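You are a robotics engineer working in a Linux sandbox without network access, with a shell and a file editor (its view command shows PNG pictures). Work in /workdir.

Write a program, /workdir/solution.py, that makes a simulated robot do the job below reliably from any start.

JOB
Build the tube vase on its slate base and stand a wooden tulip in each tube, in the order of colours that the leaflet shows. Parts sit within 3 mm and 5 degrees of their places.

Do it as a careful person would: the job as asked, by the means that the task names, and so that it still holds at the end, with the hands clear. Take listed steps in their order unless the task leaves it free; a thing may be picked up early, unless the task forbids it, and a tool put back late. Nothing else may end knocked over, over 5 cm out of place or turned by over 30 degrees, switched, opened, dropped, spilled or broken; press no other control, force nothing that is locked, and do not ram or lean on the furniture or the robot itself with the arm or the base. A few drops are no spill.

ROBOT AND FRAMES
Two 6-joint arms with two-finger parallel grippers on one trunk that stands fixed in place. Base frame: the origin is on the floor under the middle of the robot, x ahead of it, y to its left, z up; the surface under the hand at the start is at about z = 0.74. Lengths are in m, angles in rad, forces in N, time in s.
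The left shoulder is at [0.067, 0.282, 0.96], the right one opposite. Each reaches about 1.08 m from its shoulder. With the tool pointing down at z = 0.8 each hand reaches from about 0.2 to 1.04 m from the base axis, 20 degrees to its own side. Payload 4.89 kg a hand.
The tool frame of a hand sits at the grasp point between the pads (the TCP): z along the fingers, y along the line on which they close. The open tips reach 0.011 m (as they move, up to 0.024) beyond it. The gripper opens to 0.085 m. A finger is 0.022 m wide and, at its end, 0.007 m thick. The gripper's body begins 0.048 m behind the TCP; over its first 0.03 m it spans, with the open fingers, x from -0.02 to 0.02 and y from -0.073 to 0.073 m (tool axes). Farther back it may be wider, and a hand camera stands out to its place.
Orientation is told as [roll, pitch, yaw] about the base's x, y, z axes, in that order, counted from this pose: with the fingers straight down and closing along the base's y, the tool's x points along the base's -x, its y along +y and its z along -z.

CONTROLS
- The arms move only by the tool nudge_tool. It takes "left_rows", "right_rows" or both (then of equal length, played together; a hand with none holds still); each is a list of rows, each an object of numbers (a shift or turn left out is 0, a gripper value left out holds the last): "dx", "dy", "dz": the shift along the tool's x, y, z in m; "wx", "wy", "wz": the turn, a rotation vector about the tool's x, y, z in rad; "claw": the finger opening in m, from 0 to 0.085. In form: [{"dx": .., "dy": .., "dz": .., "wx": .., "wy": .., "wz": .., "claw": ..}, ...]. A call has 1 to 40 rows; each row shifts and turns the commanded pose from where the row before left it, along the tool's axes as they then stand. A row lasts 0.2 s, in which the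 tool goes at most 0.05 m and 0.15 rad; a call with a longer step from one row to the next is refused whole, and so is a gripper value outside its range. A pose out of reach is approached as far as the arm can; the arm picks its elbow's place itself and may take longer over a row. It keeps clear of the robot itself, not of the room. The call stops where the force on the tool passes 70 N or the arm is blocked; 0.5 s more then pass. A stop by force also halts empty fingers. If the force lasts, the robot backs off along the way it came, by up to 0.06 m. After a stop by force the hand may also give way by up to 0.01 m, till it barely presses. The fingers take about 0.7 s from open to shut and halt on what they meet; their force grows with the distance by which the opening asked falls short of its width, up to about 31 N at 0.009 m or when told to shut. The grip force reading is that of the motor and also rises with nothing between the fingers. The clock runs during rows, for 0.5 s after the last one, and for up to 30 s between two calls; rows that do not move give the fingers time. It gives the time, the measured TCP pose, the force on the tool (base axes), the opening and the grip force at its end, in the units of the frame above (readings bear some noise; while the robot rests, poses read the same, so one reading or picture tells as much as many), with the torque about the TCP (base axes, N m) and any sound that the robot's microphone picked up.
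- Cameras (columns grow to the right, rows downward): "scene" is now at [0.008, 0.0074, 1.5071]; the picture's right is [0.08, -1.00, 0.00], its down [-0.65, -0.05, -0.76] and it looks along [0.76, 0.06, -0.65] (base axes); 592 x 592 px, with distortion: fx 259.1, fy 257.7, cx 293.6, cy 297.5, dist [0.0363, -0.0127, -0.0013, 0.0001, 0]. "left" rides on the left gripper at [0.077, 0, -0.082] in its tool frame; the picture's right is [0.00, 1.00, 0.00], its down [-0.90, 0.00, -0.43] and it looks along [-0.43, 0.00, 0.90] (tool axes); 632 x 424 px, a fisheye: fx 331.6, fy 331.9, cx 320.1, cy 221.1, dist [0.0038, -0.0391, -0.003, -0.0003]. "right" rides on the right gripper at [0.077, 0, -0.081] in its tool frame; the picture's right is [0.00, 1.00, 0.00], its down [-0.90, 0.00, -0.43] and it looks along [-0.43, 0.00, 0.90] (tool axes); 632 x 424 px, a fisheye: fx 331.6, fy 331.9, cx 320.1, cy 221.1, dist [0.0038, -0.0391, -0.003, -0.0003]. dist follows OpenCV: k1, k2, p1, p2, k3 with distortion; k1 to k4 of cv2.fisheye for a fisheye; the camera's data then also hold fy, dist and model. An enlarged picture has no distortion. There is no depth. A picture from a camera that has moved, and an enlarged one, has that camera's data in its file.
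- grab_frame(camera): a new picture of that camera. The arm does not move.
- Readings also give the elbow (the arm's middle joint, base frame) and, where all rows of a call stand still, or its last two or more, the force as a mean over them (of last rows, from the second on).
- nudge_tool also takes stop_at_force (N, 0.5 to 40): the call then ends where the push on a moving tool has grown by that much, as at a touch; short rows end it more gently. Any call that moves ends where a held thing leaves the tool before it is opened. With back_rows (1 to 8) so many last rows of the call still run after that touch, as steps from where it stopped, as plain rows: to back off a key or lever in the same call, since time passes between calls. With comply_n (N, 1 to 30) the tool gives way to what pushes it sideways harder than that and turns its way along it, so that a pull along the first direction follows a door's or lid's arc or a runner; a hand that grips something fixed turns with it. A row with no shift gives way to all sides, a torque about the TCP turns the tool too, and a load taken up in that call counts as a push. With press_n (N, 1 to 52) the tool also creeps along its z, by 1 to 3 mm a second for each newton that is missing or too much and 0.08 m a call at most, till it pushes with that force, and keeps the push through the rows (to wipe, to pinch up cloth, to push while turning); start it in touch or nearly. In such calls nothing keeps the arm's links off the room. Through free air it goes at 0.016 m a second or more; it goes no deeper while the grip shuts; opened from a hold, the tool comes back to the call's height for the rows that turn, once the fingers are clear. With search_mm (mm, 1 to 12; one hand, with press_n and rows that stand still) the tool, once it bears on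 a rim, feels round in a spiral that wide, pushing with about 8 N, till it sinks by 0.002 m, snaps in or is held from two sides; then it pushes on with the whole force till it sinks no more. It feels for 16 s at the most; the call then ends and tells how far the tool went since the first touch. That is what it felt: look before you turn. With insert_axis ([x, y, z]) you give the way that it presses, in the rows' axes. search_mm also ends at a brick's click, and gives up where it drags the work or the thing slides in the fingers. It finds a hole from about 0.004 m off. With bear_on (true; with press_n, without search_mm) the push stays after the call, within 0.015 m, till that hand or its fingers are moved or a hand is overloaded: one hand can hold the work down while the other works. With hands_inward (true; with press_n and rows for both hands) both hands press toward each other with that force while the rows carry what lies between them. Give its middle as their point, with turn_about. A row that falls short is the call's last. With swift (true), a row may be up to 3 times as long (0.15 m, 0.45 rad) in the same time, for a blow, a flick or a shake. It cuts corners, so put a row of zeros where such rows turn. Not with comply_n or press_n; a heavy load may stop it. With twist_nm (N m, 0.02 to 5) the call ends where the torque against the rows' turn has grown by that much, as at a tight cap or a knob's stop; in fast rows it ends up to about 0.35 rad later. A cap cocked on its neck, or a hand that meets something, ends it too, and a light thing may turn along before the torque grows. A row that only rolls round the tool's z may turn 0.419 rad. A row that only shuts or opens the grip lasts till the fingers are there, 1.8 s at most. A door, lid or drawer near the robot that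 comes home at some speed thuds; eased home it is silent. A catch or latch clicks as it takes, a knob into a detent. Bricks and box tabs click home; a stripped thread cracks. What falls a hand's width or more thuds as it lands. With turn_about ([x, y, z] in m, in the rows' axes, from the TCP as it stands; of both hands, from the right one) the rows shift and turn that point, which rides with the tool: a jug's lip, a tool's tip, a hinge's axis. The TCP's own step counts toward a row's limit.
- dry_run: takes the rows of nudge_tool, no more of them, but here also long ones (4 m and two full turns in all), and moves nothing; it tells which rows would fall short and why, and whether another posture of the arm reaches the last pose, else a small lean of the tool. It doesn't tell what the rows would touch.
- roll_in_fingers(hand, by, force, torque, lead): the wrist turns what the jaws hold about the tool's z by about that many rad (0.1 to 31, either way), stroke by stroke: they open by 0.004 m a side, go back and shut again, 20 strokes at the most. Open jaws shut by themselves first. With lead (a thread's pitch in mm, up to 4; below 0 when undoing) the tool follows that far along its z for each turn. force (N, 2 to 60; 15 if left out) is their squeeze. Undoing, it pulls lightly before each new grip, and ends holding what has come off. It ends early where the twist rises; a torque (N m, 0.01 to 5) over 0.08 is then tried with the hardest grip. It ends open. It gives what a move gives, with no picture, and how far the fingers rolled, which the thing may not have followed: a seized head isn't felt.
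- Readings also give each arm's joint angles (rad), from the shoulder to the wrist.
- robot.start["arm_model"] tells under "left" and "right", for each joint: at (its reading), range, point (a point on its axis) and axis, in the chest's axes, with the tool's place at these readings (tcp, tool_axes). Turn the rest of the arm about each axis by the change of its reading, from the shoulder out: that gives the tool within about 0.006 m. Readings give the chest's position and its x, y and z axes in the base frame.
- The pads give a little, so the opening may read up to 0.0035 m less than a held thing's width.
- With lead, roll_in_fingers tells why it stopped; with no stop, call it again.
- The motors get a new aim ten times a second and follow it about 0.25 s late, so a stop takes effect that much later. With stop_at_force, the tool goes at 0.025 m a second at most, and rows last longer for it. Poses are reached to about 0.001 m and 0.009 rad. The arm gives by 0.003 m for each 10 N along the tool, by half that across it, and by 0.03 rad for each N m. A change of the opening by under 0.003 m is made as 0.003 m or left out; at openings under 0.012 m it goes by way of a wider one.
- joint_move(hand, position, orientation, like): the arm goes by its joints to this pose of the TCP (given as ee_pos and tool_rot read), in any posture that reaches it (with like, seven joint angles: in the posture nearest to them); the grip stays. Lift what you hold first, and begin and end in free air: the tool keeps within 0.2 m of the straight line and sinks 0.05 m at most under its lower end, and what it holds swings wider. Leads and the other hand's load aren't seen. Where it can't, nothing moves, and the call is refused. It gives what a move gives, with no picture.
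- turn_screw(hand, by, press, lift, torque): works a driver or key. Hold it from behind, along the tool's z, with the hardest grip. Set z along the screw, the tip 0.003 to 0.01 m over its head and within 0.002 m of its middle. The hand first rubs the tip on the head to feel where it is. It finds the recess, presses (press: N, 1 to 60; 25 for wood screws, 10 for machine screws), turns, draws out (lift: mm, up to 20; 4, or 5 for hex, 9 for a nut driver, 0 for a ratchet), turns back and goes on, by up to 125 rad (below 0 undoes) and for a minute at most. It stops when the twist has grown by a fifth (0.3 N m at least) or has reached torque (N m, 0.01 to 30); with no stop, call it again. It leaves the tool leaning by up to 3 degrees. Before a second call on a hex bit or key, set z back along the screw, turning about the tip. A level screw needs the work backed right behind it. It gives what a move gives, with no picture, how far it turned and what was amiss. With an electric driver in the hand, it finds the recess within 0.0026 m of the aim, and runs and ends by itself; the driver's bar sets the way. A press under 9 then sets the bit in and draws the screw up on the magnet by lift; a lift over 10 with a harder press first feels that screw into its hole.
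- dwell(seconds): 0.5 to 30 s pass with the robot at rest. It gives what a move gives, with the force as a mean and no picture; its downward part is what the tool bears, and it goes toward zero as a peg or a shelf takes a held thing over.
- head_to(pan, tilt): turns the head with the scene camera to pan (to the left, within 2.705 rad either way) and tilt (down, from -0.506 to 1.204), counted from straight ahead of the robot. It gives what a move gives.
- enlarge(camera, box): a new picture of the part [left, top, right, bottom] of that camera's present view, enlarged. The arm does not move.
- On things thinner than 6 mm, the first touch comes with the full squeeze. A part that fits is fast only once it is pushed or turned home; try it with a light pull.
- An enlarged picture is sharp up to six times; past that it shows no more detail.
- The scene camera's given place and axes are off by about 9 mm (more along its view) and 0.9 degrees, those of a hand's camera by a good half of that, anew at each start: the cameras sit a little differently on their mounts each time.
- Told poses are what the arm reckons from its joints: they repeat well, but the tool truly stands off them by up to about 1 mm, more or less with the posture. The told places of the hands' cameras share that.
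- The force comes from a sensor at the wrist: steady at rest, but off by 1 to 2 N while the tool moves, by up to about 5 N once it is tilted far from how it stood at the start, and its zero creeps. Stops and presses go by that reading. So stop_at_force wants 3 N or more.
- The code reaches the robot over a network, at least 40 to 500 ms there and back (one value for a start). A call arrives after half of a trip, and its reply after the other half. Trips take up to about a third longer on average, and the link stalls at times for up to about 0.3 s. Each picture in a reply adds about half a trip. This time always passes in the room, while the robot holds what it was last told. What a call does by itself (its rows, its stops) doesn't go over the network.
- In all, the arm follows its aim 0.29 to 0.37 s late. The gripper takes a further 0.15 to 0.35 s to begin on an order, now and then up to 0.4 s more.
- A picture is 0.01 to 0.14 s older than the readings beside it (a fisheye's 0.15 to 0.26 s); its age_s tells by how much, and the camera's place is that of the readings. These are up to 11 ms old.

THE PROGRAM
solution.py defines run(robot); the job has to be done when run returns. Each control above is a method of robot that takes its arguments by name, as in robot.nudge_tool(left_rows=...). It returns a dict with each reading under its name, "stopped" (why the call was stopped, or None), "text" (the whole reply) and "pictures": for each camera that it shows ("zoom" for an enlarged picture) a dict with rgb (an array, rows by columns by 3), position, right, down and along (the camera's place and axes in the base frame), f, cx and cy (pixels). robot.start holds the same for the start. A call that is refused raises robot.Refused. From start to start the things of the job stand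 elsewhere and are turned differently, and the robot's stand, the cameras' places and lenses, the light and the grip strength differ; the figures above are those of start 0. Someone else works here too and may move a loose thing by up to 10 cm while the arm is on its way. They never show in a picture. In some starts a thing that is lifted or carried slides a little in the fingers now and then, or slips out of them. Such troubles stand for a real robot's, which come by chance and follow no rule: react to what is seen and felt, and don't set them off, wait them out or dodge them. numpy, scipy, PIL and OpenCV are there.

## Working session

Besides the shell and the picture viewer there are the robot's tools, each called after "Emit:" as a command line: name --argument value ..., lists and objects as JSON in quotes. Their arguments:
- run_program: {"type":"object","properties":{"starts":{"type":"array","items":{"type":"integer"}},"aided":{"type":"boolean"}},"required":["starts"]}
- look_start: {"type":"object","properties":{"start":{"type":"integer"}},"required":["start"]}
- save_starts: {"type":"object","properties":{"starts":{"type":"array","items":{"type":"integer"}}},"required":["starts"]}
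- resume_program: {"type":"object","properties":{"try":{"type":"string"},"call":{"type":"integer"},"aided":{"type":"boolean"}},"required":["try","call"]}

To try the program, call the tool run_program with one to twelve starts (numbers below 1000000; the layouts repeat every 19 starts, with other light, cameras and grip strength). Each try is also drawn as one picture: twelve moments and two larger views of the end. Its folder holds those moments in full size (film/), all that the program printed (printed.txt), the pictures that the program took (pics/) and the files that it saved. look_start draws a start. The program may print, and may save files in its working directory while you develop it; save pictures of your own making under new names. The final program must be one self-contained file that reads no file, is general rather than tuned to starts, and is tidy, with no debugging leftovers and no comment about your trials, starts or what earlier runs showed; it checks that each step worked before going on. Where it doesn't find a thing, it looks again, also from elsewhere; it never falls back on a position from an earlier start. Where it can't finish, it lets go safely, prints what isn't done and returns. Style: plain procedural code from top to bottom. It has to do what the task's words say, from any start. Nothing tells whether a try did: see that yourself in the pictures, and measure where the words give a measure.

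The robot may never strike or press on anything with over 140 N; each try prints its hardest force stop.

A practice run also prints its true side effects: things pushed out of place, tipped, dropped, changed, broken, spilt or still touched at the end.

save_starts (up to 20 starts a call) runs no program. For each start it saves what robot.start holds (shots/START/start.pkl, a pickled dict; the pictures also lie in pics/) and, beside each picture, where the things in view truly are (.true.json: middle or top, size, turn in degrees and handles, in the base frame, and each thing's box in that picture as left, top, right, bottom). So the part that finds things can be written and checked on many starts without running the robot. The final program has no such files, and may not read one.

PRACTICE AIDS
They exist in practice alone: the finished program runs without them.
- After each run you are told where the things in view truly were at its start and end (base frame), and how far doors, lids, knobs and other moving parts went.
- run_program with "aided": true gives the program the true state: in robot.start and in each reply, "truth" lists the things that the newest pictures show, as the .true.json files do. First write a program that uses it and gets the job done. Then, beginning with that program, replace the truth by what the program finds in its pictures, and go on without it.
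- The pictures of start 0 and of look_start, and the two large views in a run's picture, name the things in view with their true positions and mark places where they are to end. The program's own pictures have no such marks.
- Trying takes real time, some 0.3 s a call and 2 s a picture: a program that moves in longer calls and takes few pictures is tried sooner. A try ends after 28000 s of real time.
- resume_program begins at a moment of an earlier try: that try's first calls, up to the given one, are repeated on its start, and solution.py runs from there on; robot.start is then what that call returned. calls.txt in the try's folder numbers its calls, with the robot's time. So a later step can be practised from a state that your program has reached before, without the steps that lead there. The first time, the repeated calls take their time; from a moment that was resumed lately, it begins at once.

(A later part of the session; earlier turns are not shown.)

```bash
cd /workdir; cat src/80_run.py; cat dev/build.sh; cat dev/strip.py
```

```text
# ---------------------------------------------------------------------------------------------
# The steps, and going on after one went wrong
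# ---------------------------------------------------------------------------------------------

# The leaflet's steps: what they are called, the kind of part, and its place in the slate's frame.
ORDINALS = ("first", "second", "third", "fourth", "fifth")
STEPS = ([(f"the {side} upright", "upright", shift(0, SIDE[side] * SLOT, SLATE_HEIGHT)) for side in HANDS]
         + [("the wide rail", "wide rail", shift(z=SLATE_HEIGHT + LOWER_STEP)),
            ("the narrow rail", "narrow rail", shift(z=SLATE_HEIGHT + UPPER_STEP))]
         + [(f"the {ordinal} tube from the left", "tube", shift(0, y, SLATE_HEIGHT - SOCKET_DEPTH))
            for ordinal, y in zip(ORDINALS, HOLES)]
         + [(f"the {ordinal} tulip from the right", "tulip", shift(0, y, SLATE_HEIGHT - SOCKET_DEPTH + TUBE_FLOOR))
            for ordinal, y in zip(ORDINALS, HOLES[::-1])])


def open_steps():
    return [step for step in STEPS if not any(np.allclose(step[2], place) for place in state["places"].values())]


def colour_gaps(name):
    """How unlike each of the leaflet's five colours a tulip is."""
    return np.array([np.linalg.norm(hue_of(dot) - hue_of(state["colours"][name])) for dot in state["wanted"]])


def hole_of(place):
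    return np.abs(HOLES - place[1, 3]).argmin()


def share_out(names, places):
    """These tulips in the order in which their colours best match the leaflet's for these places."""
    unlike = [[colour_gaps(name)[hole_of(place)] ** 2 for name in names] for place in places]
    return [names[index] for index in linear_sum_assignment(unlike)[1]]


def parts_for(kind, place):
    """The loose parts that may go to a place."""
    names = [name for name in state["things"] if kind_of(name) == kind and name not in state["places"]]
    if kind != "tulip":
        return names
    places = [other for _, other_kind, other in open_steps() if other_kind == kind]
    return [name for name, other in zip(share_out(names, places), places) if hole_of(other) == hole_of(place)]


def check_colours():
    """The loose tulips must have the colours that are still wanted; if they seem not to, they are all sought anew."""
    pairs = [(parts_for(kind, place)[0], place) for _, kind, place in open_steps() if kind == "tulip"]
    log('colours', [colour_gaps(name)[hole_of(place)] - colour_gaps(name).min() for name, place in pairs])
    if any(colour_gaps(name)[hole_of(place)] > colour_gaps(name).min() + 0.25 for name, place in pairs):
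        for name, _ in pairs:
            lose(name, "tulip", pose_of(name))
        raise Trouble("the tulips' colours, as seen so far, are not those of the leaflet")


def plan_put_down(hand):
    """The stops on the way to a resting place from which the held part can be taken again, and the way down there.
    At worst, it goes straight down."""
    name, start = state["held"][hand][0], state["aim"][hand]
    kind, drop = kind_of(name), shift(z=state["table"] - corners_of(kind_of(name), held_pose(hand))[:, 2].min())
    seat = seat_of(next(place for _, other, place in open_steps() if other == kind))
    plans = [(2, [start], drop @ held_pose(hand), drop @ start, drop @ start, start)]
    for rest, touch, last, stand_off in ways_to_rest(hand):
        stops = next(filter(None, (route(hand, raised(touch, height)) for height in (CARRY, 0.08, 0.12, 0.18))), None)
        if stops is not None:
            note(name, kind, rest)
            plans.append((best_plan([name], seat) is None, stops, rest, touch, last, stand_off))
            note(name, kind, None)
        if plans[-1][0] == 0:
            break
    log('put down', name, [(p[0], middle_of(kind, p[2]), p[2][:3, 2], lean_and_spin(p[3]), lean_and_spin(p[4])) for p in [min(plans, key=lambda plan: plan[0])]])
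    return min(plans, key=lambda plan: plan[0])[1:]


def still_holds(hand):
    """True if the hand holds a part. One that has left the fingers is noted as lost."""
    if state["held"][hand]:
        name = state["held"][hand][0]
        set_fingers(hand, 0.0)
        if finger_gap(hand) < 0.003:
            lose(name, kind_of(name), held_pose(hand))
            state["held"][hand] = None
    return state["held"][hand] is not None


def put_down(hand):
    """Puts the held part down. The hand creeps all the way, since the part may hang otherwise than it seems to,
    and looks at it again if it meets something too early."""
    name = state["held"][hand][0]
    for attempt in range(4):
        if attempt and not still_holds(hand):
            raise Trouble(f"the {name} has slipped out of the fingers")
        if attempt:
            lift_clear(hand)
            find_hold(hand)
        stops, rest, touch, last, stand_off = plan_put_down(hand)
        heights = (*np.arange(stops[-1][2, 3] - touch[2, 3], 0.007, -0.004), *np.arange(0.006, -0.003, -0.001))
        if feel(hand, way_through([state["aim"][hand], *stops], 0.005), 10):
            feel(hand, [raised(touch, height) for height in heights], 7)
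        log('touch', (tool_pose(hand) - touch)[:3, 3] * 1000, state["readings"][hand + "_wrist_force"])
        if apart(tool_pose(hand), touch) < 0.012:
            if apart(touch, last) > 0.001:
                feel(hand, way_through([state["aim"][hand], last], 0.003), 7)
            break
    log('put', (tool_pose(hand) - last)[:3, 3] * 1000, state["readings"][hand + "_wrist_force"])
    set_fingers(hand, finger_gap(hand) + 2 * ROOM[kind_of(name)])
    state["held"][hand] = None
    note(name, kind_of(name), rest)
    move(hand, [raised(state["aim"][hand], CLEAR), state["aim"][hand] @ inverse(last) @ stand_off], pace=0.4)


def clear_hands():
    """Lets things come to rest, notes what has left the fingers, puts down what has not, and parks both hands."""
    state["readings"] = state["robot"].dwell(seconds=1.5)
    for hand in HANDS:
        state["aim"][hand] = tool_pose(hand)
        if still_holds(hand) or finger_gap(hand) < 0.08:
            lift_clear(hand)
    for hand in sorted(HANDS, key=lambda hand: state["held"][hand] is not None):
        if state["held"][hand]:
            put_down(hand)
        park(hand)


def check_seats():
    """Looks at the seats that were filled last, down to a part that is there, and at the next for parts that slid in."""
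    borne = None
    for name, place in reversed(list(state["places"].items())):
        if borne in (None, kind_of(name)):
            if is_seated(name, place):
                borne = kind_of(name)
            else:
                del state["places"][name]
                lose(name, kind_of(name), seat_of(place))
    set_slate(pose_of("slate"))
    for _, kind, place in open_steps():
        for name in [name for name in parts_for(kind, place) if pose_of(name) is None or apart(pose_of(name), seat_of(place)) < 0.02][:1]:
            if is_seated(name, place):
                set_seated(name, place)


def note_seated():
    """Counts the parts as seated that have been found down on a seat of theirs."""
    for _, kind, place in open_steps():
        room = 0.008 if kind == "tulip" else 0.004
        for name in parts_for(kind, place):
            off = inverse(seat_of(place)) @ pose_of(name)
            if abs(off[2, 3]) < room and np.hypot(*off[:2, 3]) < 2 * room and off[2, 2] > 0.99:
                log('found seated', name)
                state["last seen"][name] = pose_of(name)
                set_seated(name, place)


def add_part(kind, place):
    """Brings a part to its place, or first to where it can be taken better."""
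    if kind == "tulip":
        check_colours()
    names = parts_for(kind, place)
    plan = best_plan(names, seat_of(place))
    if plan is not None:
        pick(*plan)
        return assemble(plan[1], place)
    plan = best_rescue(names)
    if plan is None:
        for name in names:
            lose(name, kind, pose_of(name))
        raise Trouble(f"no hand can take a {kind} where it seems to lie")
    name, hand = plan[:2]
    pick(*plan)
    put_down(hand)
    park(hand)
    lose(name, kind, pose_of(name))
    find_lost()


def build():
    """Does the steps in their order. After trouble, and at the end, it looks how things stand."""
    unsure = False
    for _ in range(len(STEPS) + 16):
        try:
            if unsure or not open_steps():
                clear_hands()
                check_vase()
                check_seats()
                take_stock()
                note_seated()
                centre_tulips()
                unsure = False
                if not open_steps():
                    break
            snapshot()  # dev
            add_part(*open_steps()[0][1:])
            centre_tulips()
        except (Trouble, state["robot"].Refused) as trouble:
            log('TROUBLE', str(trouble))
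            print(f"Trouble: {trouble}.")
            unsure = True
    clear_hands()


def run(robot):
    try:
        if resumed(robot): set_slate(pose_of("slate")); return build()  # dev
        begin(robot)
        survey()
        build()
    except (Trouble, Impasse, robot.Refused) as trouble:
        print(f"Stopped: {trouble}.")
    undone = [title for title, _, _ in open_steps()]
    standing = [name for name in TULIPS if name in state["places"]]
    if not undone and share_out(standing, [state["places"][name] for name in standing]) != standing:
        undone.append("the order of the colours")
    undone += [f"the foot of {name} in the middle of its tube" for name in standing if name in state["off centre"]]
    print("Not done: " + ", ".join(undone) + "." if undone else "The vase is built and the tulips stand in the leaflet's order.")
cd /workdir; cat src/*.py dev/log.py dev/rec.py > solution.py; python -c "import ast;ast.parse(open('/workdir/solution.py').read())"
# writes the final program: src without the development lines; checks for unused names
import glob,re,ast,sys,builtins
text='\n\n\n'.join(open(f).read().strip('\n') for f in sorted(glob.glob('/workdir/src/*.py')))+'\n'
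text='\n'.join(l.rstrip() for l in text.split('\n') if not l.strip().startswith('log(') and not l.endswith('# dev'))
text=re.sub(r'\n{4,}','\n\n\n',text)
tree=ast.parse(text)
loads=[n.id for n in ast.walk(tree) if isinstance(n,ast.Name) and isinstance(n.ctx,ast.Load)]
top=set()
for n in tree.body:
    if isinstance(n,(ast.FunctionDef,ast.ClassDef)): top.add(n.name)
    elif isinstance(n,(ast.Import,ast.ImportFrom)): top|={(a.asname or a.name) for a in n.names}
    else: top|={t.id for t in ast.walk(n) if isinstance(t,ast.Name) and isinstance(t.ctx,ast.Store) and t.id.isupper() or isinstance(t,ast.Name) and t.id=='state'}
print('unused top:',sorted(t for t in top if t not in loads))
for f in [n for n in tree.body if isinstance(n,ast.FunctionDef)]:
    st={n.id for n in ast.walk(f) if isinstance(n,ast.Name) and isinstance(n.ctx,ast.Store)}|{a.arg for a in ast.walk(f) if isinstance(a,ast.arg)}|{n.name for n in ast.walk(f) if isinstance(n,(ast.FunctionDef,ast.ExceptHandler)) and n is not f}
    ld={n.id for n in ast.walk(f) if isinstance(n,ast.Name) and isinstance(n.ctx,ast.Load)}
    if st-ld-{'_',None}: print(f.name,'unused',st-ld-{'_',None})
    if ld-st-top-set(dir(builtins)): print(f.name,'UNDEFINED',ld-st-top-set(dir(builtins)))
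    if st&top: print(f.name,'shadows',st&top)
keys=set(re.findall(r'state\["([a-z ]+)"\]',text)); print('state keys',sorted(keys))
print(len(text.split('\n')),'lines; longest',max(map(len,text.split('\n'))))
open(sys.argv[1] if len(sys.argv)>1 else '/tmp/final.py','w').write(text)
```

```bash
cd /workdir; cp -r src src_v8; cat src/70_handle.py; cat src/10_head.py
```

```text
# ---------------------------------------------------------------------------------------------
# Taking a part and fitting it
# ---------------------------------------------------------------------------------------------

def seat_of(place):
    return pose_of("slate") @ place


def check_grip(hand, name, width):
    if not width - 0.0045 < finger_gap(hand) < width + 0.0035:
        raise Trouble(f"the fingers are {1000 * finger_gap(hand):.0f} mm apart, and the {name} is {1000 * width:.0f} mm across")


def lift_clear(hand):
    """Goes up till the fingers and their load are free of everything, and inward where the reach asks for it."""
    start, balls, boxes = state["aim"][hand], carried_balls(hand), obstacles()
    inward = unit(state["shoulder"][hand][:2] - start[:2, 3])
    for pull, height in itertools.product((0.0, 0.02, 0.06), np.arange(CARRY, 0.2, 0.015)):
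        goal = shift(*pull * inward, height) @ start
        if crowding(hand, [goal], balls, boxes) < np.inf:
            return move(hand, [goal], pace=0.4)


def pick(name, hand, held_at, stand_off):
    kind, opening = kind_of(name), opening_for(kind_of(name), held_at)
    state["tried"].append(pose_of(name) @ held_at)
    park(OTHER[hand])
    travel(hand, stand_off, opening)
    for reach in (0.012, 0.004):
        if not (spot([hand], name, reach) or spot(CAMERAS, name, reach)):
            raise Trouble(f"the {name} is no longer where it was")
        tool = pose_of(name) @ held_at
        settle(hand, raised(tool, CLEAR))
    feel(hand, [raised(tool, height) for height in (0.025, 0.02, 0.015, 0.011, 0.008, 0.005, 0.003, 0.0015, 0.0)], 6)
    log('down', (tool_pose(hand) - tool)[:3, 3] * 1000, bool(state["readings"]["stopped"]))
    if state["readings"]["stopped"] and apart(tool_pose(hand), tool) > 0.003:
        raise Trouble(f"the fingers met something on their way down to the {name}")
    set_fingers(hand, 0.0)
    log('gap', finger_gap(hand), state["readings"][hand + "_grip_force"], state["readings"][hand + "_wrist_force"])
    try:
        check_grip(hand, name, width_of(kind, held_at))
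    except Trouble:
        set_fingers(hand, opening)
        raise
    slip = twist_of(inverse(tool_pose(hand)) @ tool)
    state["held"][hand] = (name, step_of(slip * (1, 0, 1, 0, 1, 0)) @ inverse(held_at))
    state["taken from"][name] = (pose_of(name), tool)
    note(name, kind, None)
    lift_clear(hand)
    measure_hold(hand)
    if kind == "tube" and lowest_tip(kind, inverse(state["held"][hand][1])) > TUBE_LENGTH - 0.009:
        put_down(hand)
        raise Trouble(f"the {name} had slid down to the very tips of the fingers")


def held_pose(hand):
    return tool_pose(hand) @ state["held"][hand][1]


def cover_of_vase(hand):
    kind = kind_of(state["held"][hand][0])
    return all_but("slate", *state["places"]) + ([] if kind == "tube" else placed_boxes(kind, held_pose(hand)))


def watch(hand, later):
    """Brings the free hand's camera to see the held part from the side, where its sliding shows best."""
    free, kind, part = OTHER[hand], kind_of(state["held"][hand][0]), held_pose(hand)
    points = apply(part, part_balls(kind)[:, :3])
    points = np.vstack([points, np.tile(raised(part, -0.04)[:3, 3], (len(points) // 2, 1))])
    target, cover, options = points.mean(axis=0), covering_boxes(free, [hand]) + all_but("slate", *state["places"]), []
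    for heading, lean, spin in itertools.product(np.arange(-2.1, 2.2, 0.3), (0.15, 0.4, 0.7, 1.0), (0.0, 1.0)):
        for distance, aside in itertools.product((0.26, 0.33, 0.43), (0.0, -0.35, 0.35)):
            pose = looking(free, target, distance, leaning(heading, lean, spin * heading), aside)
            eye = (pose @ state["mount"][free])[:3, 3]
            slant = 1 - abs(unit(target - eye) @ tool_pose(hand)[:3, 1])
            options.append((3 * slant + 2 * distance + 0.2 * abs(aside) + 0.5 * apart(pose, tool_pose(free)), eye, pose))
    boxes, balls, best, least = obstacles(arm=hand, later=later), gripper_balls(0.085), None, np.inf
    for cost, eye, pose in sorted(options, key=lambda option: option[0]):
        if cost < least:
            cost += crowding(free, [pose], balls, boxes, room=0.04)
        if cost < least:
            cost += 4 * hidden(eye, points, cover).mean()
        if cost < least and route(free, pose, 0.085) is not None:
            best, least = pose, cost
    log('watch', least, best is not None and best[:3, 3], best is not None and lean_and_spin(best))
    if best is not None and apart(best, state["aim"][free]) > 0.03:
        travel(free, best, 0.085)


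def measure_vase(hand, seat, camera):
    """Looks where the vase stands, just before this hand adds to it."""
    guess, kind, cover = pose_of("slate"), kind_of(state["held"][hand][0]), cover_of_vase(hand)
    pictures = close_ups("vase", guess, [camera])
    if kind in ("upright", "tube"):
        pictures.append(photograph(camera, patch(seat[:3, 3], 0.055, 0.06, ENTRIES[kind][0])))
    pivot = shift(*seat[:2, 3], guess[2, 3]) @ turn(z=yaw_of(guess))
    pose = search(pictures, "vase", guess, pivot, (0.006, 0.006, 0, 0, 0, 0.02), 0.001, cover)
    pose, _, _ = refine(pictures, "vase", pose, pivot, np.array([0.005, 0.005, 0.0001, 0.0002, 0.0002, 0.02]), cover)
    log('vase', twist_of(inverse(pivot) @ pose @ inverse(guess) @ pivot) * 1000, truth_error("slate", pose))
    if not is_there(pictures, "vase", pose, cover):
        raise Trouble("the vase no longer stands as it did")
    set_slate(pose)


def side_view(hand, seat):
    """The free hand's picture of the held part and its seat, set straight by the vase that it shows."""
    kind, slate = kind_of(state["held"][hand][0]), pose_of("slate")
    picture = photograph(OTHER[hand], np.vstack([corners_of(kind, held_pose(hand), 0.025), patch(seat[:3, 3], 0.05, 0.06, -0.02)]))
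    pose, share, _ = refine([picture], "vase", slate, seat, np.array([0.001, 0.001, 0.001, 0.0002, 0.0002, 0.001]), cover_of_vase(hand))
    log('  side', (pose @ inverse(slate) @ seat - seat)[:3, 3] * 1000, share)
    if share > 0.35:
        picture["told"] = slate @ inverse(pose) @ picture["told"]
    return picture


def find_hold(hand):
    """Seeks a part that has swung or slid far in the fingers, and notes how it lies there if it is found."""
    name, hold = state["held"][hand]
    kind, tool = kind_of(name), tool_pose(hand)
    pivot = tool @ pinch_of(hand) @ turn(y=np.arctan2(*hold[[0, 2], long_axis(kind)]))
    pictures = [unexplained(photograph(camera, around(pivot[:3, 3], 0.18))) for camera in CAMERAS]
    body = np.array([ball for ball in gripper_balls(finger_gap(hand)) if ball[2] < -0.05 and ball[0] < 0.05])
    fits = [(-1.0, tool @ hold)]
    for swung in [pivot @ turn(y=swing) for swing in np.arange(-1.8, 1.9, 0.3)]:
        guess = swung @ inverse(pivot) @ tool @ hold
        score, pose = fit_freely(pictures, kind, search(pictures, kind, guess, swung, (0.012, 0, 0.11, 0, 0.16, 0), 0.003, all_but()))
        inside = apply(inverse(tool) @ pose, part_balls(kind)[:, None, :3])
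        past_body = kind == "tulip" and (inverse(tool) @ pose)[0, 2] * hold[0, 2] < 0
        if not past_body and (np.linalg.norm(inside - body[:, :3], axis=2) > 0.7 * body[:, 3]).all():
            fits.append((score, pose))
    _, pose = max(fits, key=lambda fit: fit[0])
    log('far hold', twist_of(inverse(pivot) @ pose @ inverse(tool @ hold) @ pivot) * 1000, [round(fit[0], 2) for fit in fits], truth_error(kind, pose))
    if is_there(pictures, kind, pose, all_but()):
        state["held"][hand] = (name, inverse(tool) @ pose)


def measure_hold(hand, seat=None):
    """Looks at how the part now lies in the fingers, in which it may have slid and turned."""
    name, hold = state["held"][hand]
    kind, tool, cover = kind_of(name), tool_pose(hand), all_but(name)
    guess = tool @ hold
    check_grip(hand, name, width_of(kind, inverse(hold)))
    pictures = close_ups(kind, guess, CAMERAS if seat is None else [hand], 0.025) + ([] if seat is None else [side_view(hand, seat)])
    pivot = shift(*(tool @ pinch_of(hand))[:3, 3]) @ turn(z=yaw_of(tool @ turn(z=np.pi / 2)) - np.pi / 2)
    fits = []
    for ranges, favour in (((0.002, 0, 0.002, 0, 0.02, 0), 1.15), ((0.01, 0, 0.006 if "rail" in kind else 0.028, 0, 0.3, 0), 1.0)):
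        pose = search(pictures, kind, guess, pivot, ranges, 0.001, cover)
        pose, _, _ = refine(pictures, kind, pose, pivot, np.array([0.002, 0.001, 0.002, 0.003, 0.02, 0.003]), cover)
        possible = seat is None or pose[2, 3] > seat[2, 3] - 0.008
        fits.append((possible * favour * sum(likeness(picture, kind, pose, pose[None], 0.0007, cover)[0] for picture in pictures), pose))
    _, pose = max(fits, key=lambda fit: fit[0])
    log('hold', name, twist_of(inverse(pivot) @ pose @ inverse(guess) @ pivot) * 1000, [fit[0] for fit in fits], truth_error(kind, guess), truth_error(kind, pose))
    seen = is_there(pictures, kind, pose, cover)
    if seen:
        state["held"][hand] = (name, inverse(tool) @ pose)
    if not seen or np.linalg.norm(twist_of(inverse(guess) @ pose)[3:]) > 0.11:
        find_hold(hand)
        raise Trouble(f"the {name} does not lie in the fingers as it should")


def misfit(hand, seat):
    """How far the held part is beside its seat, how far it has yet to go down, and by what angle it leans."""
    kind, pose = kind_of(state["held"][hand][0]), inverse(seat) @ held_pose(hand)
    return np.hypot(*pose[:2, 3]), pose[2, 3] - last_height(kind, inverse(state["held"][hand][1])), np.arccos(min(1.0, pose[2, 2]))


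def lower(hand, seat):
    """Lowers the held part till it bears on something, slowly where it enters an opening."""
    kind, start = kind_of(state["held"][hand][0]), state["aim"][hand]
    top = height = (start @ state["held"][hand][1])[2, 3] - seat[2, 3]
    last, poses = last_height(kind, inverse(state["held"][hand][1])), []
    while height > (last if last > 0.002 else -0.004):
        near = min(abs(height - 0.001 - entry) for entry in (*ENTRIES[kind], last))
        height -= np.clip(near - 0.003, 0.001, 0.005)
        poses.append(raised(start, height - top))
    feel(hand, poses, PUSH[kind])
    log('lowered', (tool_pose(hand)[:2, 3] - start[:2, 3]) * 1000, np.array(misfit(hand, seat)) * 1000, state["readings"][hand + "_wrist_force"], bool(state["readings"]["stopped"]))


def feel_round(hand, kind):
    """Feels for the opening in a small spiral while the part bears on its rim."""
    before = tool_pose(hand)
    play(hand, [], rest=5, press_n=PUSH[kind], search_mm=3.0, insert_axis=[float(v) for v in -before[2, :3]])
    state["aim"][hand] = tool_pose(hand)
    log('searched', (tool_pose(hand) - before)[:3, 3] * 1000, state["readings"][hand + "_wrist_force"])


def over_seat(hand, place, spin, height):
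    """The tool's pose that puts the held part at this height over its opening."""
    name, hold = state["held"][hand]
    return raised(seat_of(place) @ spin @ inverse(hold), ENTRIES[kind_of(name)][0] + height)


def stand_up(hand, goal):
    """Turns a lying part upright, as high as the goal but well back from the vase, and looks how it is held then."""
    start = state["aim"][hand]
    inward = unit(state["shoulder"][hand][:2] - start[:2, 3])
    for pull, share in itertools.product((0.1, 0.05, 0.0), (1.0, 0.7)):
        via = shift(*share * (start - goal)[:2, 3] + pull * inward) @ goal
        if crowding(hand, [via], carried_balls(hand), obstacles(arm=OTHER[hand])) < 1 and route(hand, via):
            travel(hand, via)
            return measure_hold(hand)


def line_up(hand, place):
    """Brings the held part just over its opening. Gives the way out for the hand, from where it lets go."""
    name, hold = state["held"][hand]
    kind = kind_of(name)
    cost, spin, stand_off = best_place(hand, kind, inverse(hold), seat_of(place), obstacles())
    if cost == np.inf:
        raise Trouble(f"the {name} cannot be brought to its place as it is held")
    last = raised(seat_of(place) @ spin @ inverse(hold), last_height(kind, inverse(hold)))
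    log('place', cost, lean_and_spin(last))
    if held_pose(hand)[2, 2] < 0.7:
        stand_up(hand, over_seat(hand, place, spin, CARRY))
    if "rail" in kind:
        park(OTHER[hand])
        travel(hand, shift(*-0.09 * pose_of("slate")[:3, 0]) @ over_seat(hand, place, spin, CARRY))
        measure_vase(hand, seat_of(place), hand)
    travel(hand, over_seat(hand, place, spin, CARRY))
    watch(hand, [last, stand_off])
    measure_hold(hand, seat_of(place))
    move(hand, [over_seat(hand, place, spin, HOVER[kind])], pace=0.4)
    if "rail" not in kind:
        measure_vase(hand, seat_of(place), OTHER[hand] if kind == "tulip" else hand)
    measure_hold(hand, seat_of(place))
    settle(hand, over_seat(hand, place, spin, HOVER[kind] / 2))
    return inverse(last) @ stand_off


def insert(hand, seat):
    """Lowers the part that is lined up. Gives True once the cameras show it on its seat."""
    kind = kind_of(state["held"][hand][0])
    for attempt in range(3):
        lower(hand, seat)
        measure_hold(hand, seat)
        beside, left, lean = misfit(hand, seat)
        log('misfit', beside * 1000, left * 1000, lean)
        if max(beside, -left) > (0.007 if kind == "tulip" else 0.003) or lean > 0.045:
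            return False
        if left < (0.005 if kind == "tulip" else 0.002):
            return True
        if attempt < 2 and kind != "tulip":
            feel_round(hand, kind)
    return False


def fit_stem(pictures, pose, cover):
    """A tulip's pose set right by its stem, whose straight edges tell its lean best: first across the view of the
    nearest camera, then along it."""
    nearest = min(pictures, key=lambda picture: apart(camera_pose(picture), pose @ shift(z=HEAD_MIDDLE)))
    for some, ranges in (([nearest], (0, 0.004, 0, 0.06, 0, 0)), (pictures, (0.004, 0, 0, 0, 0.06, 0))):
        x, y, _ = apply(inverse(pose), camera_pose(nearest)[:3, 3])
        pivot = pose @ shift(z=HEAD_MIDDLE) @ turn(z=np.arctan2(y, x))
        pose = search(some, "stem", pose, pivot, ranges, 0.0003, cover)
    return refine(pictures, "stem", pose, pivot, np.array([0.003, 0.003, 0, 0.05, 0.05, 0]), cover, (0.001, 0.0007, 0.0005, 0.0005))[0]


def is_seated(name, place):
    """Looks whether a part that has been let go sits on its seat. A tulip may lean, and shows only above its tube."""
    kind, seat, cover = kind_of(name), seat_of(place), all_but(name)
    pictures = close_ups(kind, seat, CAMERAS, 0.03 if kind == "tulip" else 0.015)
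    pivot, beside, lean, tolerance = seat @ shift(*middle_of(kind, np.eye(4))), 0.002, 0.015, 0.001
    if kind == "tulip":
        cover.append((seat @ shift(z=TUBE_LENGTH / 2), np.array([0.02, 0.02, TUBE_LENGTH / 2]), 0))
        pivot, beside, lean, tolerance = seat @ shift(z=TUBE_LENGTH), 0.008, 0.11, 0.0014
    pose = search(pictures, kind, seat, pivot, (beside, beside, 0.007, lean, lean, 0), tolerance, cover)
    pose, _, _ = refine(pictures, kind, pose, pivot, np.array([0.001, 0.001, 0.003, 0.01, 0.01, 0.005]), cover)
    off = inverse(seat) @ pose
    log('seated', name, off[:3, 3] * 1000, np.degrees(np.arccos(min(1, off[2, 2]))), truth_error(kind, pose))
    seated = abs(off[2, 3]) < (0.008 if kind == "tulip" else 0.004) and is_there(pictures, kind, pose, cover)
    if seated and kind == "tulip":
        state["colours"][name] = flower_colour(pictures[:1], pose)
        state["last seen"][name] = fit_stem(pictures, pose, all_but(name))
    return seated


def check_seated(name, place):
    if not is_seated(name, place):
        raise Trouble(f"the {name} has not stayed on its seat")


def set_seated(name, place):
    state["places"][name] = place
    if kind_of(name) == "tulip":
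        state["off centre"][name] = 0
    set_slate(pose_of("slate"))


def assemble(hand, place):
    name = state["held"][hand][0]
    kind = kind_of(name)
    for _ in range(3):
        way_back = line_up(hand, place)
        if insert(hand, seat_of(place)):
            break
        lift_clear(hand)
    else:
        raise Trouble(f"the {name} does not go down to its seat")
    set_fingers(hand, opening_for(kind, inverse(state["held"][hand][1]), leaving=True))
    state["held"][hand] = None
    set_seated(name, place)
    tool = state["aim"][hand]
    move(hand, [raised(tool, 0.0 if kind == "tulip" else CLEAR), tool @ way_back], pace=0.5)
    check_seated(name, place)
    state["knocked"] = False


"""Builds the tube vase on its slate base and stands a tulip in each tube.

Poses are 4 x 4 matrices in the robot's base frame, lengths are in metres. Every part is
found by matching the edges of its shape to enlarged pictures; every move is checked against
the arm's reach and against the parts found so far.
"""
import itertools

import cv2
import numpy as np
from scipy.optimize import least_squares, linear_sum_assignment
from scipy.spatial.transform import Rotation

HANDS = ("left", "right")
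CAMERAS = ("scene", *HANDS)
OTHER = {"left": "right", "right": "left"}
SIDE = {"left": 1.0, "right": -1.0}
DOWN = np.diag([-1.0, 1.0, -1.0, 1.0])      # the tool's axes with the fingers straight down

state = {}      # the robot, its last readings, and all that is known of cameras and things


class Trouble(Exception):
    """A step did not work; the text says what was seen or felt."""


class Impasse(Exception):
    """The job cannot go on; the text says why."""


# ---------------------------------------------------------------------------------------------
# Frames
# ---------------------------------------------------------------------------------------------

def shift(x=0.0, y=0.0, z=0.0):
    pose = np.eye(4)
    pose[:3, 3] = x, y, z
    return pose


def turn(x=0.0, y=0.0, z=0.0):
    """The turn by the rotation vector (x, y, z)."""
    pose = np.eye(4)
    pose[:3, :3] = cv2.Rodrigues(np.array([x, y, z], float))[0]
    return pose


def step_of(twist):
    return shift(*twist[:3]) @ turn(*twist[3:])


def twist_of(pose):
    return np.r_[pose[:3, 3], Rotation.from_matrix(pose[:3, :3]).as_rotvec()]


def inverse(pose):
    return np.linalg.inv(pose)


def apply(pose, points):
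    return np.asarray(points) @ pose[:3, :3].T + pose[:3, 3]


def unit(vectors):
    return vectors / (np.linalg.norm(vectors, axis=-1, keepdims=True) + 1e-12)


def yaw_of(pose):
    return np.arctan2(pose[1, 0], pose[0, 0])


def apart(first, second):
    return np.linalg.norm(first[:3, 3] - second[:3, 3])


def leaning(heading, lean, spin=0.0):
    """Tool axes that point `lean` off straight down toward `heading`, spun about the fingers."""
    return turn(z=heading) @ turn(y=-lean) @ turn(z=spin - heading) @ DOWN
```

```bash
cd /workdir; sh dev/build.sh; tail -c 1500 solution.py
```

```text
b, [16, 1])[1] if a == 'rgb' else b) for a, b in v.items()} for k, v in r.get('pictures', {}).items()}
        return r
    def __getattr__(self, name):
        def call(**kw):
            r = getattr(self._r, name)(**kw)
            self.log.append((name, kw, self._slim(r)))
            n = len(self.log) - 1
            if n > 1500: raise RuntimeError('too many calls')
            if r.get('truth'): state['truth'] = r['truth']
            extra = [l for l in r['text'].split('\n') if name in ('nudge_tool', 'dwell') and not l.startswith(('time_s', 'left_', 'right_', 'chest', 'head pan', 'stops so', 'left joints', 'right joints'))]
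            extra = [l.replace('the force on the tool changed by as much as was asked; the commanded pose now lies on the row\'s line, as far along as the tool got', 'force') for l in extra]
            if extra: LOG.append('   #%d t=%.0f ' % (n, r.get('time_s', 0)) + ' | '.join(extra)[:400])
            state['call'] = n
            return r
        return call
def run(robot):
    rec = _Recorder(robot)
    try:
        _inner_run(rec)
    except Exception:
        LOG.append(traceback.format_exc()); print('CRASH', traceback.format_exc().strip().split('\n')[-1])
    open('log.txt', 'w').write('\n'.join(LOG) + '\n')
    pickle.dump({k: state.get(k) for k in ('correction', 'things', 'table', 'mount', 'places', 'held', 'backdrop', 'left bound', 'keep over', 'colours', 'wanted')}, open('state.pkl', 'wb'))
    pickle.dump(rec.log, open('rec.pkl', 'wb'))
```

Emit:
run_program --starts '[159,160,161,162,163,164,165,166]' --aided true

```text
start 159: the program ran to its end; ended at 1635 s after 948 calls; force stops 0; side effects: none; picture: runs/049_start159/film.png
truly, at the start (base frame, m): slate base middle [0.897, 0.041, 0.752], turned -86.0 degrees; oak upright middle [0.833, -0.205, 0.822], turned -90.0 degrees; oak upright middle [0.833, -0.285, 0.822], turned -90.0 degrees; wide rail middle [0.7, 0.045, 0.746], turned -91.0 degrees; narrow rail middle [0.788, 0.028, 0.746], turned -89.0 degrees; glass tube middle [0.636, -0.02, 0.809], turned -14.0 degrees; wooden tulip middle [0.786, 0.363, 0.77], turned -85.0 degrees; glass tube middle [1.031, -0.204, 0.809], turned -76.0 degrees; wooden tulip middle [0.795, 0.264, 0.77], turned -85.0 degrees; glass tube middle [0.966, -0.402, 0.809], turned 22.0 degrees; wooden tulip middle [0.777, 0.463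, 0.77], turned -85.0 degrees; glass tube middle [0.708, -0.212, 0.809], turned 12.0 degrees; wooden tulip middle [0.791, 0.313, 0.77], turned -85.0 degrees; glass tube middle [0.684, -0.155, 0.809], turned -82.0 degrees; wooden tulip middle [0.782, 0.413, 0.77], turned -85.0 degrees; tulip rest middle [0.784, 0.364, 0.756], turned -85.0 degrees
truly, at the end (base frame, m): slate base middle [0.897, 0.041, 0.752], turned -86.0 degrees; oak upright middle [0.906, -0.093, 0.814], turned -87.0 degrees; oak upright middle [0.889, 0.175, 0.814], turned -86.0 degrees; wide rail middle [0.897, 0.042, 0.806], turned -87.0 degrees; narrow rail middle [0.897, 0.042, 0.866], turned -86.0 degrees; glass tube middle [0.903, -0.054, 0.827], turned 20.0 degrees; wooden tulip middle [0.896, 0.133, 0.886], turned -98.0 degrees; glass tube middle [0.897, 0.042, 0.827], turned -27.0 degrees; wooden tulip middle [0.897, 0.085, 0.886], turned -89.0 degrees; glass tube middle [0.895, 0.089, 0.827], turned 71.0 degrees; wooden tulip middle [0.9, 0.044, 0.886], turned -126.0 degrees; glass tube middle [0.9, -0.006, 0.827], turned 47.0 degrees; wooden tulip middle [0.9, -0.002, 0.886], turned -100.0 degrees; glass tube middle [0.892, 0.137, 0.827], turned -92.0 degrees; wooden tulip middle [0.902, -0.051, 0.886], turned -89.0 degrees
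Trouble: the narrow rail is no longer where it was.
The vase is built and the tulips stand in the leaflet's order.

start 160: the program ran to its end; ended at 1261 s after 807 calls; force stops 0; side effects: none; picture: runs/049_start160/film.png
truly, at the start (base frame, m): slate base middle [0.786, -0.012, 0.752], turned -91.0 degrees; oak upright middle [0.713, -0.249, 0.822], turned -88.0 degrees; oak upright middle [0.716, -0.329, 0.822], turned -88.0 degrees; wide rail middle [0.58, -0.015, 0.746], turned -98.0 degrees; narrow rail middle [0.688, -0.014, 0.746], turned -93.0 degrees; glass tube middle [0.889, -0.168, 0.809], turned 35.0 degrees; wooden tulip middle [0.732, 0.303, 0.77], turned -100.0 degrees; glass tube middle [0.994, -0.324, 0.809], turned 122.0 degrees; wooden tulip middle [0.716, 0.205, 0.77], turned -100.0 degrees; glass tube middle [0.595, -0.234, 0.809], turned 59.0 degrees; wooden tulip middle [0.749, 0.402, 0.77], turned -100.0 degrees; glass tube middle [1.015, -0.214, 0.809], turned -84.0 degrees; wooden tulip middle [0.724, 0.254, 0.77], turned -100.0 degrees; glass tube middle [0.6, -0.372, 0.809], turned -121.0 degrees; wooden tulip middle [0.741, 0.353, 0.77], turned -100.0 degrees; tulip rest middle [0.73, 0.305, 0.756], turned -100.0 degrees
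truly, at the end (base frame, m): slate base middle [0.786, -0.012, 0.752], turned -91.0 degrees; oak upright middle [0.783, -0.145, 0.814], turned -91.0 degrees; oak upright middle [0.789, 0.122, 0.814], turned -91.0 degrees; wide rail middle [0.786, -0.011, 0.806], turned -91.0 degrees; narrow rail middle [0.786, -0.011, 0.866], turned -91.0 degrees; glass tube middle [0.787, 0.037, 0.827], turned 79.0 degrees; wooden tulip middle [0.788, 0.084, 0.886], turned -106.0 degrees; glass tube middle [0.786, -0.011, 0.827], turned -179.0 degrees; wooden tulip middle [0.784, 0.039, 0.887], turned -66.0 degrees; glass tube middle [0.785, -0.059, 0.827], turned 148.0 degrees; wooden tulip middle [0.791, -0.011, 0.887], turned -125.0 degrees; glass tube middle [0.788, 0.085, 0.827], turned -39.0 degrees; wooden tulip middle [0.785, -0.064, 0.886], turned -104.0 degrees; glass tube middle [0.784, -0.107, 0.827], turned -122.0 degrees; wooden tulip middle [0.787, -0.104, 0.887], turned -92.0 degrees; dipping dish middle [0.676, -0.516, 0.756], turned 180.0 degrees
The vase is built and the tulips stand in the leaflet's order.

start 161: the program ran to its end; ended at 1492 s after 960 calls; force stops 0; side effects: none; picture: runs/049_start161/film.png
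truly, at the start (base frame, m): slate base middle [0.832, 0.08, 0.752], turned -93.0 degrees; oak upright middle [0.756, -0.184, 0.822], turned -89.0 degrees; oak upright middle [0.758, -0.264, 0.822], turned -89.0 degrees; wide rail middle [0.658, 0.061, 0.746], turned -90.0 degrees; narrow rail middle [0.732, 0.091, 0.746], turned -90.0 degrees; glass tube middle [0.587, 0.055, 0.809], turned 139.0 degrees; wooden tulip middle [0.808, 0.413, 0.77], turned -88.0 degrees; glass tube middle [0.921, 0.031, 0.809], turned -6.0 degrees; wooden tulip middle [0.812, 0.314, 0.77], turned -88.0 degrees; glass tube middle [0.632, -0.212, 0.809], turned -112.0 degrees; wooden tulip middle [0.804, 0.513, 0.77], turned -88.0 degrees; glass tube middle [0.952, -0.098, 0.809], turned -120.0 degrees; wooden tulip middle [0.81, 0.364, 0.77], turned -88.0 degrees; glass tube middle [1.012, -0.107, 0.809], turned -52.0 degrees; wooden tulip middle [0.806, 0.463, 0.77], turned -88.0 degrees; tulip rest middle [0.805, 0.414, 0.756], turned -88.0 degrees
truly, at the end (base frame, m): slate base middle [0.832, 0.08, 0.752], turned -93.0 degrees; oak upright middle [0.825, -0.054, 0.814], turned -93.0 degrees; oak upright middle [0.839, 0.214, 0.814], turned -93.0 degrees; wide rail middle [0.831, 0.08, 0.806], turned 87.0 degrees; narrow rail middle [0.832, 0.08, 0.866], turned -93.0 degrees; glass tube middle [0.837, 0.176, 0.827], turned 136.0 degrees; wooden tulip middle [0.836, 0.17, 0.886], turned -109.0 degrees; glass tube middle [0.827, -0.015, 0.827], turned 21.0 degrees; wooden tulip middle [0.836, 0.123, 0.886], turned -94.0 degrees; glass tube middle [0.829, 0.033, 0.827], turned -56.0 degrees; wooden tulip middle [0.835, 0.078, 0.886], turned -119.0 degrees; glass tube middle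 [0.834, 0.128, 0.827], turned -78.0 degrees; wooden tulip middle [0.832, 0.028, 0.886], turned -93.0 degrees; glass tube middle [0.831, 0.08, 0.827], turned -6.0 degrees; wooden tulip middle [0.83, -0.019, 0.886], turned -85.0 degrees
Trouble: the left hand was stopped: stopped in row 5 (left hand): the held thing left the tool; the commanded pose is now the measured one.
The vase is built and the tulips stand in the leaflet's order.

start 162: the program ran to its end; ended at 1673 s after 809 calls; force stops 0; side effects: none; picture: runs/049_start162/film.png
truly, at the start (base frame, m): slate base middle [0.793, 0.011, 0.752], turned -96.0 degrees; oak upright middle [0.733, -0.255, 0.822], turned -90.0 degrees; oak upright middle [0.733, -0.335, 0.822], turned -90.0 degrees; wide rail middle [0.601, -0.044, 0.746], turned -86.0 degrees; narrow rail middle [0.692, 0.007, 0.746], turned -91.0 degrees; glass tube middle [0.908, -0.362, 0.809], turned 52.0 degrees; wooden tulip middle [0.747, 0.322, 0.77], turned -88.0 degrees; glass tube middle [0.892, -0.064, 0.809], turned 2.0 degrees; wooden tulip middle [0.75, 0.222, 0.77], turned -88.0 degrees; glass tube middle [0.885, -0.277, 0.809], turned -21.0 degrees; wooden tulip middle [0.743, 0.422, 0.77], turned -88.0 degrees; glass tube middle [0.922, -0.153, 0.809], turned 84.0 degrees; wooden tulip middle [0.749, 0.272, 0.77], turned -88.0 degrees; glass tube middle [0.561, -0.258, 0.809], turned -95.0 degrees; wooden tulip middle [0.745, 0.372, 0.77], turned -88.0 degrees; tube block middle [0.765, -0.315, 0.756], turned -90.0 degrees
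truly, at the end (base frame, m): slate base middle [0.793, 0.011, 0.752], turned -96.0 degrees; oak upright middle [0.78, -0.122, 0.814], turned -96.0 degrees; oak upright middle [0.807, 0.145, 0.814], turned -96.0 degrees; wide rail middle [0.794, 0.012, 0.806], turned -96.0 degrees; narrow rail middle [0.794, 0.012, 0.866], turned -96.0 degrees; glass tube middle [0.799, 0.06, 0.827], turned 106.0 degrees; wooden tulip middle [0.798, 0.107, 0.887], turned -110.0 degrees; glass tube middle [0.785, -0.084, 0.827], turned 42.0 degrees; wooden tulip middle [0.795, 0.062, 0.887], turned -65.0 degrees; glass tube middle [0.794, 0.012, 0.827], turned 19.0 degrees; wooden tulip middle [0.797, 0.008, 0.886], turned -121.0 degrees; glass tube middle [0.803, 0.108, 0.827], turned 123.0 degrees; wooden tulip middle [0.783, -0.036, 0.886], turned -96.0 degrees; glass tube middle [0.788, -0.036, 0.827], turned -119.0 degrees; wooden tulip middle [0.785, -0.089, 0.886], turned -97.0 degrees; dipping dish middle [0.676, -0.516, 0.756], turned 180.0 degrees
The vase is built and the tulips stand in the leaflet's order.

start 163: the program ran to its end; ended at 1492 s after 877 calls; force stops 0; side effects: none; picture: runs/049_start163/film.png
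truly, at the start (base frame, m): slate base middle [0.819, 0.003, 0.752], turned 88.0 degrees; oak upright middle [0.733, -0.255, 0.822], turned -90.0 degrees; oak upright middle [0.733, -0.335, 0.822], turned -90.0 degrees; wide rail middle [0.61, -0.053, 0.746], turned 89.0 degrees; narrow rail middle [0.69, 0.016, 0.746], turned -91.0 degrees; glass tube middle [0.63, -0.33, 0.809], turned 70.0 degrees; wooden tulip middle [0.745, 0.32, 0.77], turned -87.0 degrees; glass tube middle [0.969, -0.173, 0.809], turned 55.0 degrees; wooden tulip middle [0.749, 0.22, 0.77], turned -87.0 degrees; glass tube middle [0.809, -0.181, 0.809], turned -118.0 degrees; wooden tulip middle [0.74, 0.42, 0.77], turned -87.0 degrees; glass tube middle [0.619, -0.271, 0.809], turned -85.0 degrees; wooden tulip middle [0.747, 0.27, 0.77], turned -87.0 degrees; glass tube middle [0.901, -0.152, 0.809], turned 65.0 degrees; wooden tulip middle [0.742, 0.37, 0.77], turned -87.0 degrees; tulip rest middle [0.742, 0.32, 0.756], turned -87.0 degrees
truly, at the end (base frame, m): slate base middle [0.819, 0.003, 0.752], turned 88.0 degrees; oak upright middle [0.814, -0.131, 0.814], turned -92.0 degrees; oak upright middle [0.824, 0.137, 0.814], turned -92.0 degrees; wide rail middle [0.82, 0.003, 0.806], turned 88.0 degrees; narrow rail middle [0.82, 0.003, 0.866], turned -92.0 degrees; glass tube middle [0.82, 0.003, 0.827], turned 144.0 degrees; wooden tulip middle [0.827, 0.098, 0.886], turned -109.0 degrees; glass tube middle [0.818, -0.045, 0.827], turned 69.0 degrees; wooden tulip middle [0.819, 0.046, 0.886], turned -81.0 degrees; glass tube middle [0.815, -0.093, 0.827], turned -135.0 degrees; wooden tulip middle [0.818, -0.002, 0.886], turned -132.0 degrees; glass tube middle [0.821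, 0.051, 0.827], turned -28.0 degrees; wooden tulip middle [0.818, -0.05, 0.886], turned -106.0 degrees; glass tube middle [0.823, 0.099, 0.827], turned 78.0 degrees; wooden tulip middle [0.819, -0.097, 0.886], turned -81.0 degrees; dipping dish middle [0.676, -0.516, 0.756], turned 180.0 degrees
Trouble: the first upright cannot be brought to its place as it is held.
The vase is built and the tulips stand in the leaflet's order.

start 164: the program ran to its end; ended at 1382 s after 859 calls; force stops 0; side effects: none; picture: runs/049_start164/film.png
truly, at the start (base frame, m): slate base middle [0.805, 0.008, 0.752], turned -93.0 degrees; oak upright middle [0.733, -0.255, 0.822], turned -90.0 degrees; oak upright middle [0.733, -0.335, 0.822], turned -90.0 degrees; wide rail middle [0.577, -0.002, 0.746], turned -95.0 degrees; narrow rail middle [0.684, -0.012, 0.746], turned -78.0 degrees; glass tube middle [0.622, -0.236, 0.809], turned 9.0 degrees; wooden tulip middle [0.75, 0.314, 0.77], turned -90.0 degrees; glass tube middle [0.923, -0.242, 0.809], turned 168.0 degrees; wooden tulip middle [0.75, 0.214, 0.77], turned -90.0 degrees; glass tube middle [0.586, -0.338, 0.809], turned 139.0 degrees; wooden tulip middle [0.751, 0.414, 0.77], turned -90.0 degrees; glass tube middle [0.568, -0.206, 0.809], turned 137.0 degrees; wooden tulip middle [0.75, 0.264, 0.77], turned -90.0 degrees; glass tube middle [0.897, -0.389, 0.809], turned 103.0 degrees; wooden tulip middle [0.75, 0.364, 0.77], turned -90.0 degrees; tube block middle [0.765, -0.315, 0.756], turned -90.0 degrees
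truly, at the end (base frame, m): slate base middle [0.805, 0.008, 0.752], turned -93.0 degrees; oak upright middle [0.797, -0.125, 0.814], turned -93.0 degrees; oak upright middle [0.812, 0.142, 0.814], turned -93.0 degrees; wide rail middle [0.805, 0.009, 0.806], turned -93.0 degrees; narrow rail middle [0.805, 0.009, 0.866], turned -93.0 degrees; glass tube middle [0.805, 0.009, 0.827], turned 81.0 degrees; wooden tulip middle [0.807, 0.101, 0.886], turned -137.0 degrees; glass tube middle [0.807, 0.057, 0.827], turned -150.0 degrees; wooden tulip middle [0.803, 0.058, 0.886], turned -72.0 degrees; glass tube middle [0.8, -0.087, 0.827], turned -122.0 degrees; wooden tulip middle [0.808, 0.005, 0.886], turned -118.0 degrees; glass tube middle [0.803, -0.039, 0.827], turned -151.0 degrees; wooden tulip middle [0.805, -0.044, 0.886], turned -95.0 degrees; glass tube middle [0.811, 0.105, 0.827], turned 155.0 degrees; wooden tulip middle [0.804, -0.088, 0.886], turned -82.0 degrees; dipping dish middle [0.676, -0.516, 0.756], turned 180.0 degrees
Trouble: the tulip 3 does not lie in the fingers as it should.
The vase is built and the tulips stand in the leaflet's order.

start 165: the program ran to its end; ended at 1369 s after 838 calls; force stops 0; side effects: none; picture: runs/049_start165/film.png
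truly, at the start (base frame, m): slate base middle [0.853, 0.097, 0.752], turned -89.0 degrees; oak upright middle [0.777, -0.163, 0.822], turned -90.0 degrees; oak upright middle [0.777, -0.243, 0.822], turned -90.0 degrees; wide rail middle [0.63, 0.1, 0.746], turned -85.0 degrees; narrow rail middle [0.736, 0.088, 0.746], turned -83.0 degrees; glass tube middle [0.693, -0.17, 0.809], turned 49.0 degrees; wooden tulip middle [0.781, 0.409, 0.77], turned -90.0 degrees; glass tube middle [0.613, -0.175, 0.809], turned -158.0 degrees; wooden tulip middle [0.781, 0.309, 0.77], turned -90.0 degrees; glass tube middle [0.703, -0.286, 0.809], turned -176.0 degrees; wooden tulip middle [0.782, 0.509, 0.77], turned -90.0 degrees; glass tube middle [0.986, -0.028, 0.809], turned 171.0 degrees; wooden tulip middle [0.781, 0.359, 0.77], turned -90.0 degrees; glass tube middle [0.916, -0.232, 0.809], turned -156.0 degrees; wooden tulip middle [0.782, 0.459, 0.77], turned -90.0 degrees; tube block middle [0.809, -0.224, 0.756], turned -90.0 degrees
truly, at the end (base frame, m): slate base middle [0.853, 0.097, 0.752], turned -89.0 degrees; oak upright middle [0.855, -0.037, 0.814], turned -89.0 degrees; oak upright middle [0.851, 0.231, 0.814], turned -89.0 degrees; wide rail middle [0.853, 0.097, 0.806], turned -89.0 degrees; narrow rail middle [0.853, 0.097, 0.866], turned -89.0 degrees; glass tube middle [0.854, 0.049, 0.827], turned 94.0 degrees; wooden tulip middle [0.852, 0.197, 0.886], turned -107.0 degrees; glass tube middle [0.852, 0.193, 0.827], turned -172.0 degrees; wooden tulip middle [0.85, 0.144, 0.886], turned -70.0 degrees; glass tube middle [0.852, 0.097, 0.827], turned -144.0 degrees; wooden tulip middle [0.853, 0.101, 0.886], turned -130.0 degrees; glass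 tube middle [0.854, 0.001, 0.827], turned -158.0 degrees; wooden tulip middle [0.854, 0.053, 0.886], turned -107.0 degrees; glass tube middle [0.851, 0.145, 0.827], turned -125.0 degrees; wooden tulip middle [0.855, -0.004, 0.886], turned -89.0 degrees
The vase is built and the tulips stand in the leaflet's order.

start 166: the program ran to its end; ended at 2139 s after 1263 calls; force stops 0; side effects: none; picture: runs/049_start166/film.png
truly, at the start (base frame, m): slate base middle [0.777, -0.003, 0.752], turned -93.0 degrees; oak upright middle [0.733, -0.255, 0.822], turned -90.0 degrees; oak upright middle [0.733, -0.335, 0.822], turned -90.0 degrees; wide rail middle [0.574, 0.0, 0.746], turned -82.0 degrees; narrow rail middle [0.668, -0.002, 0.746], turned -92.0 degrees; glass tube middle [0.875, -0.134, 0.809], turned 28.0 degrees; wooden tulip middle [0.7, 0.307, 0.77], turned -85.0 degrees; glass tube middle [0.895, -0.218, 0.809], turned -37.0 degrees; wooden tulip middle [0.709, 0.208, 0.77], turned -85.0 degrees; glass tube middle [0.632, -0.344, 0.809], turned -3.0 degrees; wooden tulip middle [0.69, 0.407, 0.77], turned -85.0 degrees; glass tube middle [0.914, -0.03, 0.809], turned 61.0 degrees; wooden tulip middle [0.704, 0.258, 0.77], turned -85.0 degrees; glass tube middle [0.948, -0.31, 0.809], turned 97.0 degrees; wooden tulip middle [0.695, 0.357, 0.77], turned -85.0 degrees; tube block middle [0.765, -0.315, 0.756], turned -90.0 degrees
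truly, at the end (base frame, m): slate base middle [0.777, -0.003, 0.752], turned -93.0 degrees; oak upright middle [0.784, 0.131, 0.814], turned -93.0 degrees; oak upright middle [0.771, -0.137, 0.814], turned -93.0 degrees; wide rail middle [0.778, -0.003, 0.806], turned -93.0 degrees; narrow rail middle [0.778, -0.003, 0.866], turned -93.0 degrees; glass tube middle [0.78, 0.045, 0.827], turned 17.0 degrees; wooden tulip middle [0.786, 0.09, 0.886], turned -109.0 degrees; glass tube middle [0.774, -0.099, 0.827], turned 52.0 degrees; wooden tulip middle [0.783, 0.04, 0.886], turned -14.0 degrees; glass tube middle [0.777, -0.003, 0.827], turned 11.0 degrees; wooden tulip middle [0.775, -0.008, 0.886], turned -118.0 degrees; glass tube middle [0.775, -0.051, 0.827], turned 73.0 degrees; wooden tulip middle [0.771, -0.049, 0.886], turned -106.0 degrees; glass tube middle [0.782, 0.093, 0.827], turned 168.0 degrees; wooden tulip middle [0.775, -0.095, 0.887], turned -80.0 degrees; dipping dish middle [0.676, -0.516, 0.756], turned 180.0 degrees
Trouble: the right hand was stopped: stopped in row 5 (right hand): the held thing left the tool; the commanded pose is now the measured one.
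Trouble: the tube 5 does not lie in the fingers as it should.
Trouble: the tube 5 had slid down to the very tips of the fingers.
Trouble: the tube 2 does not lie in the fingers as it should.
Trouble: the tulip 2 does not lie in the fingers as it should.
The vase is built and the tulips stand in the leaflet's order.
```

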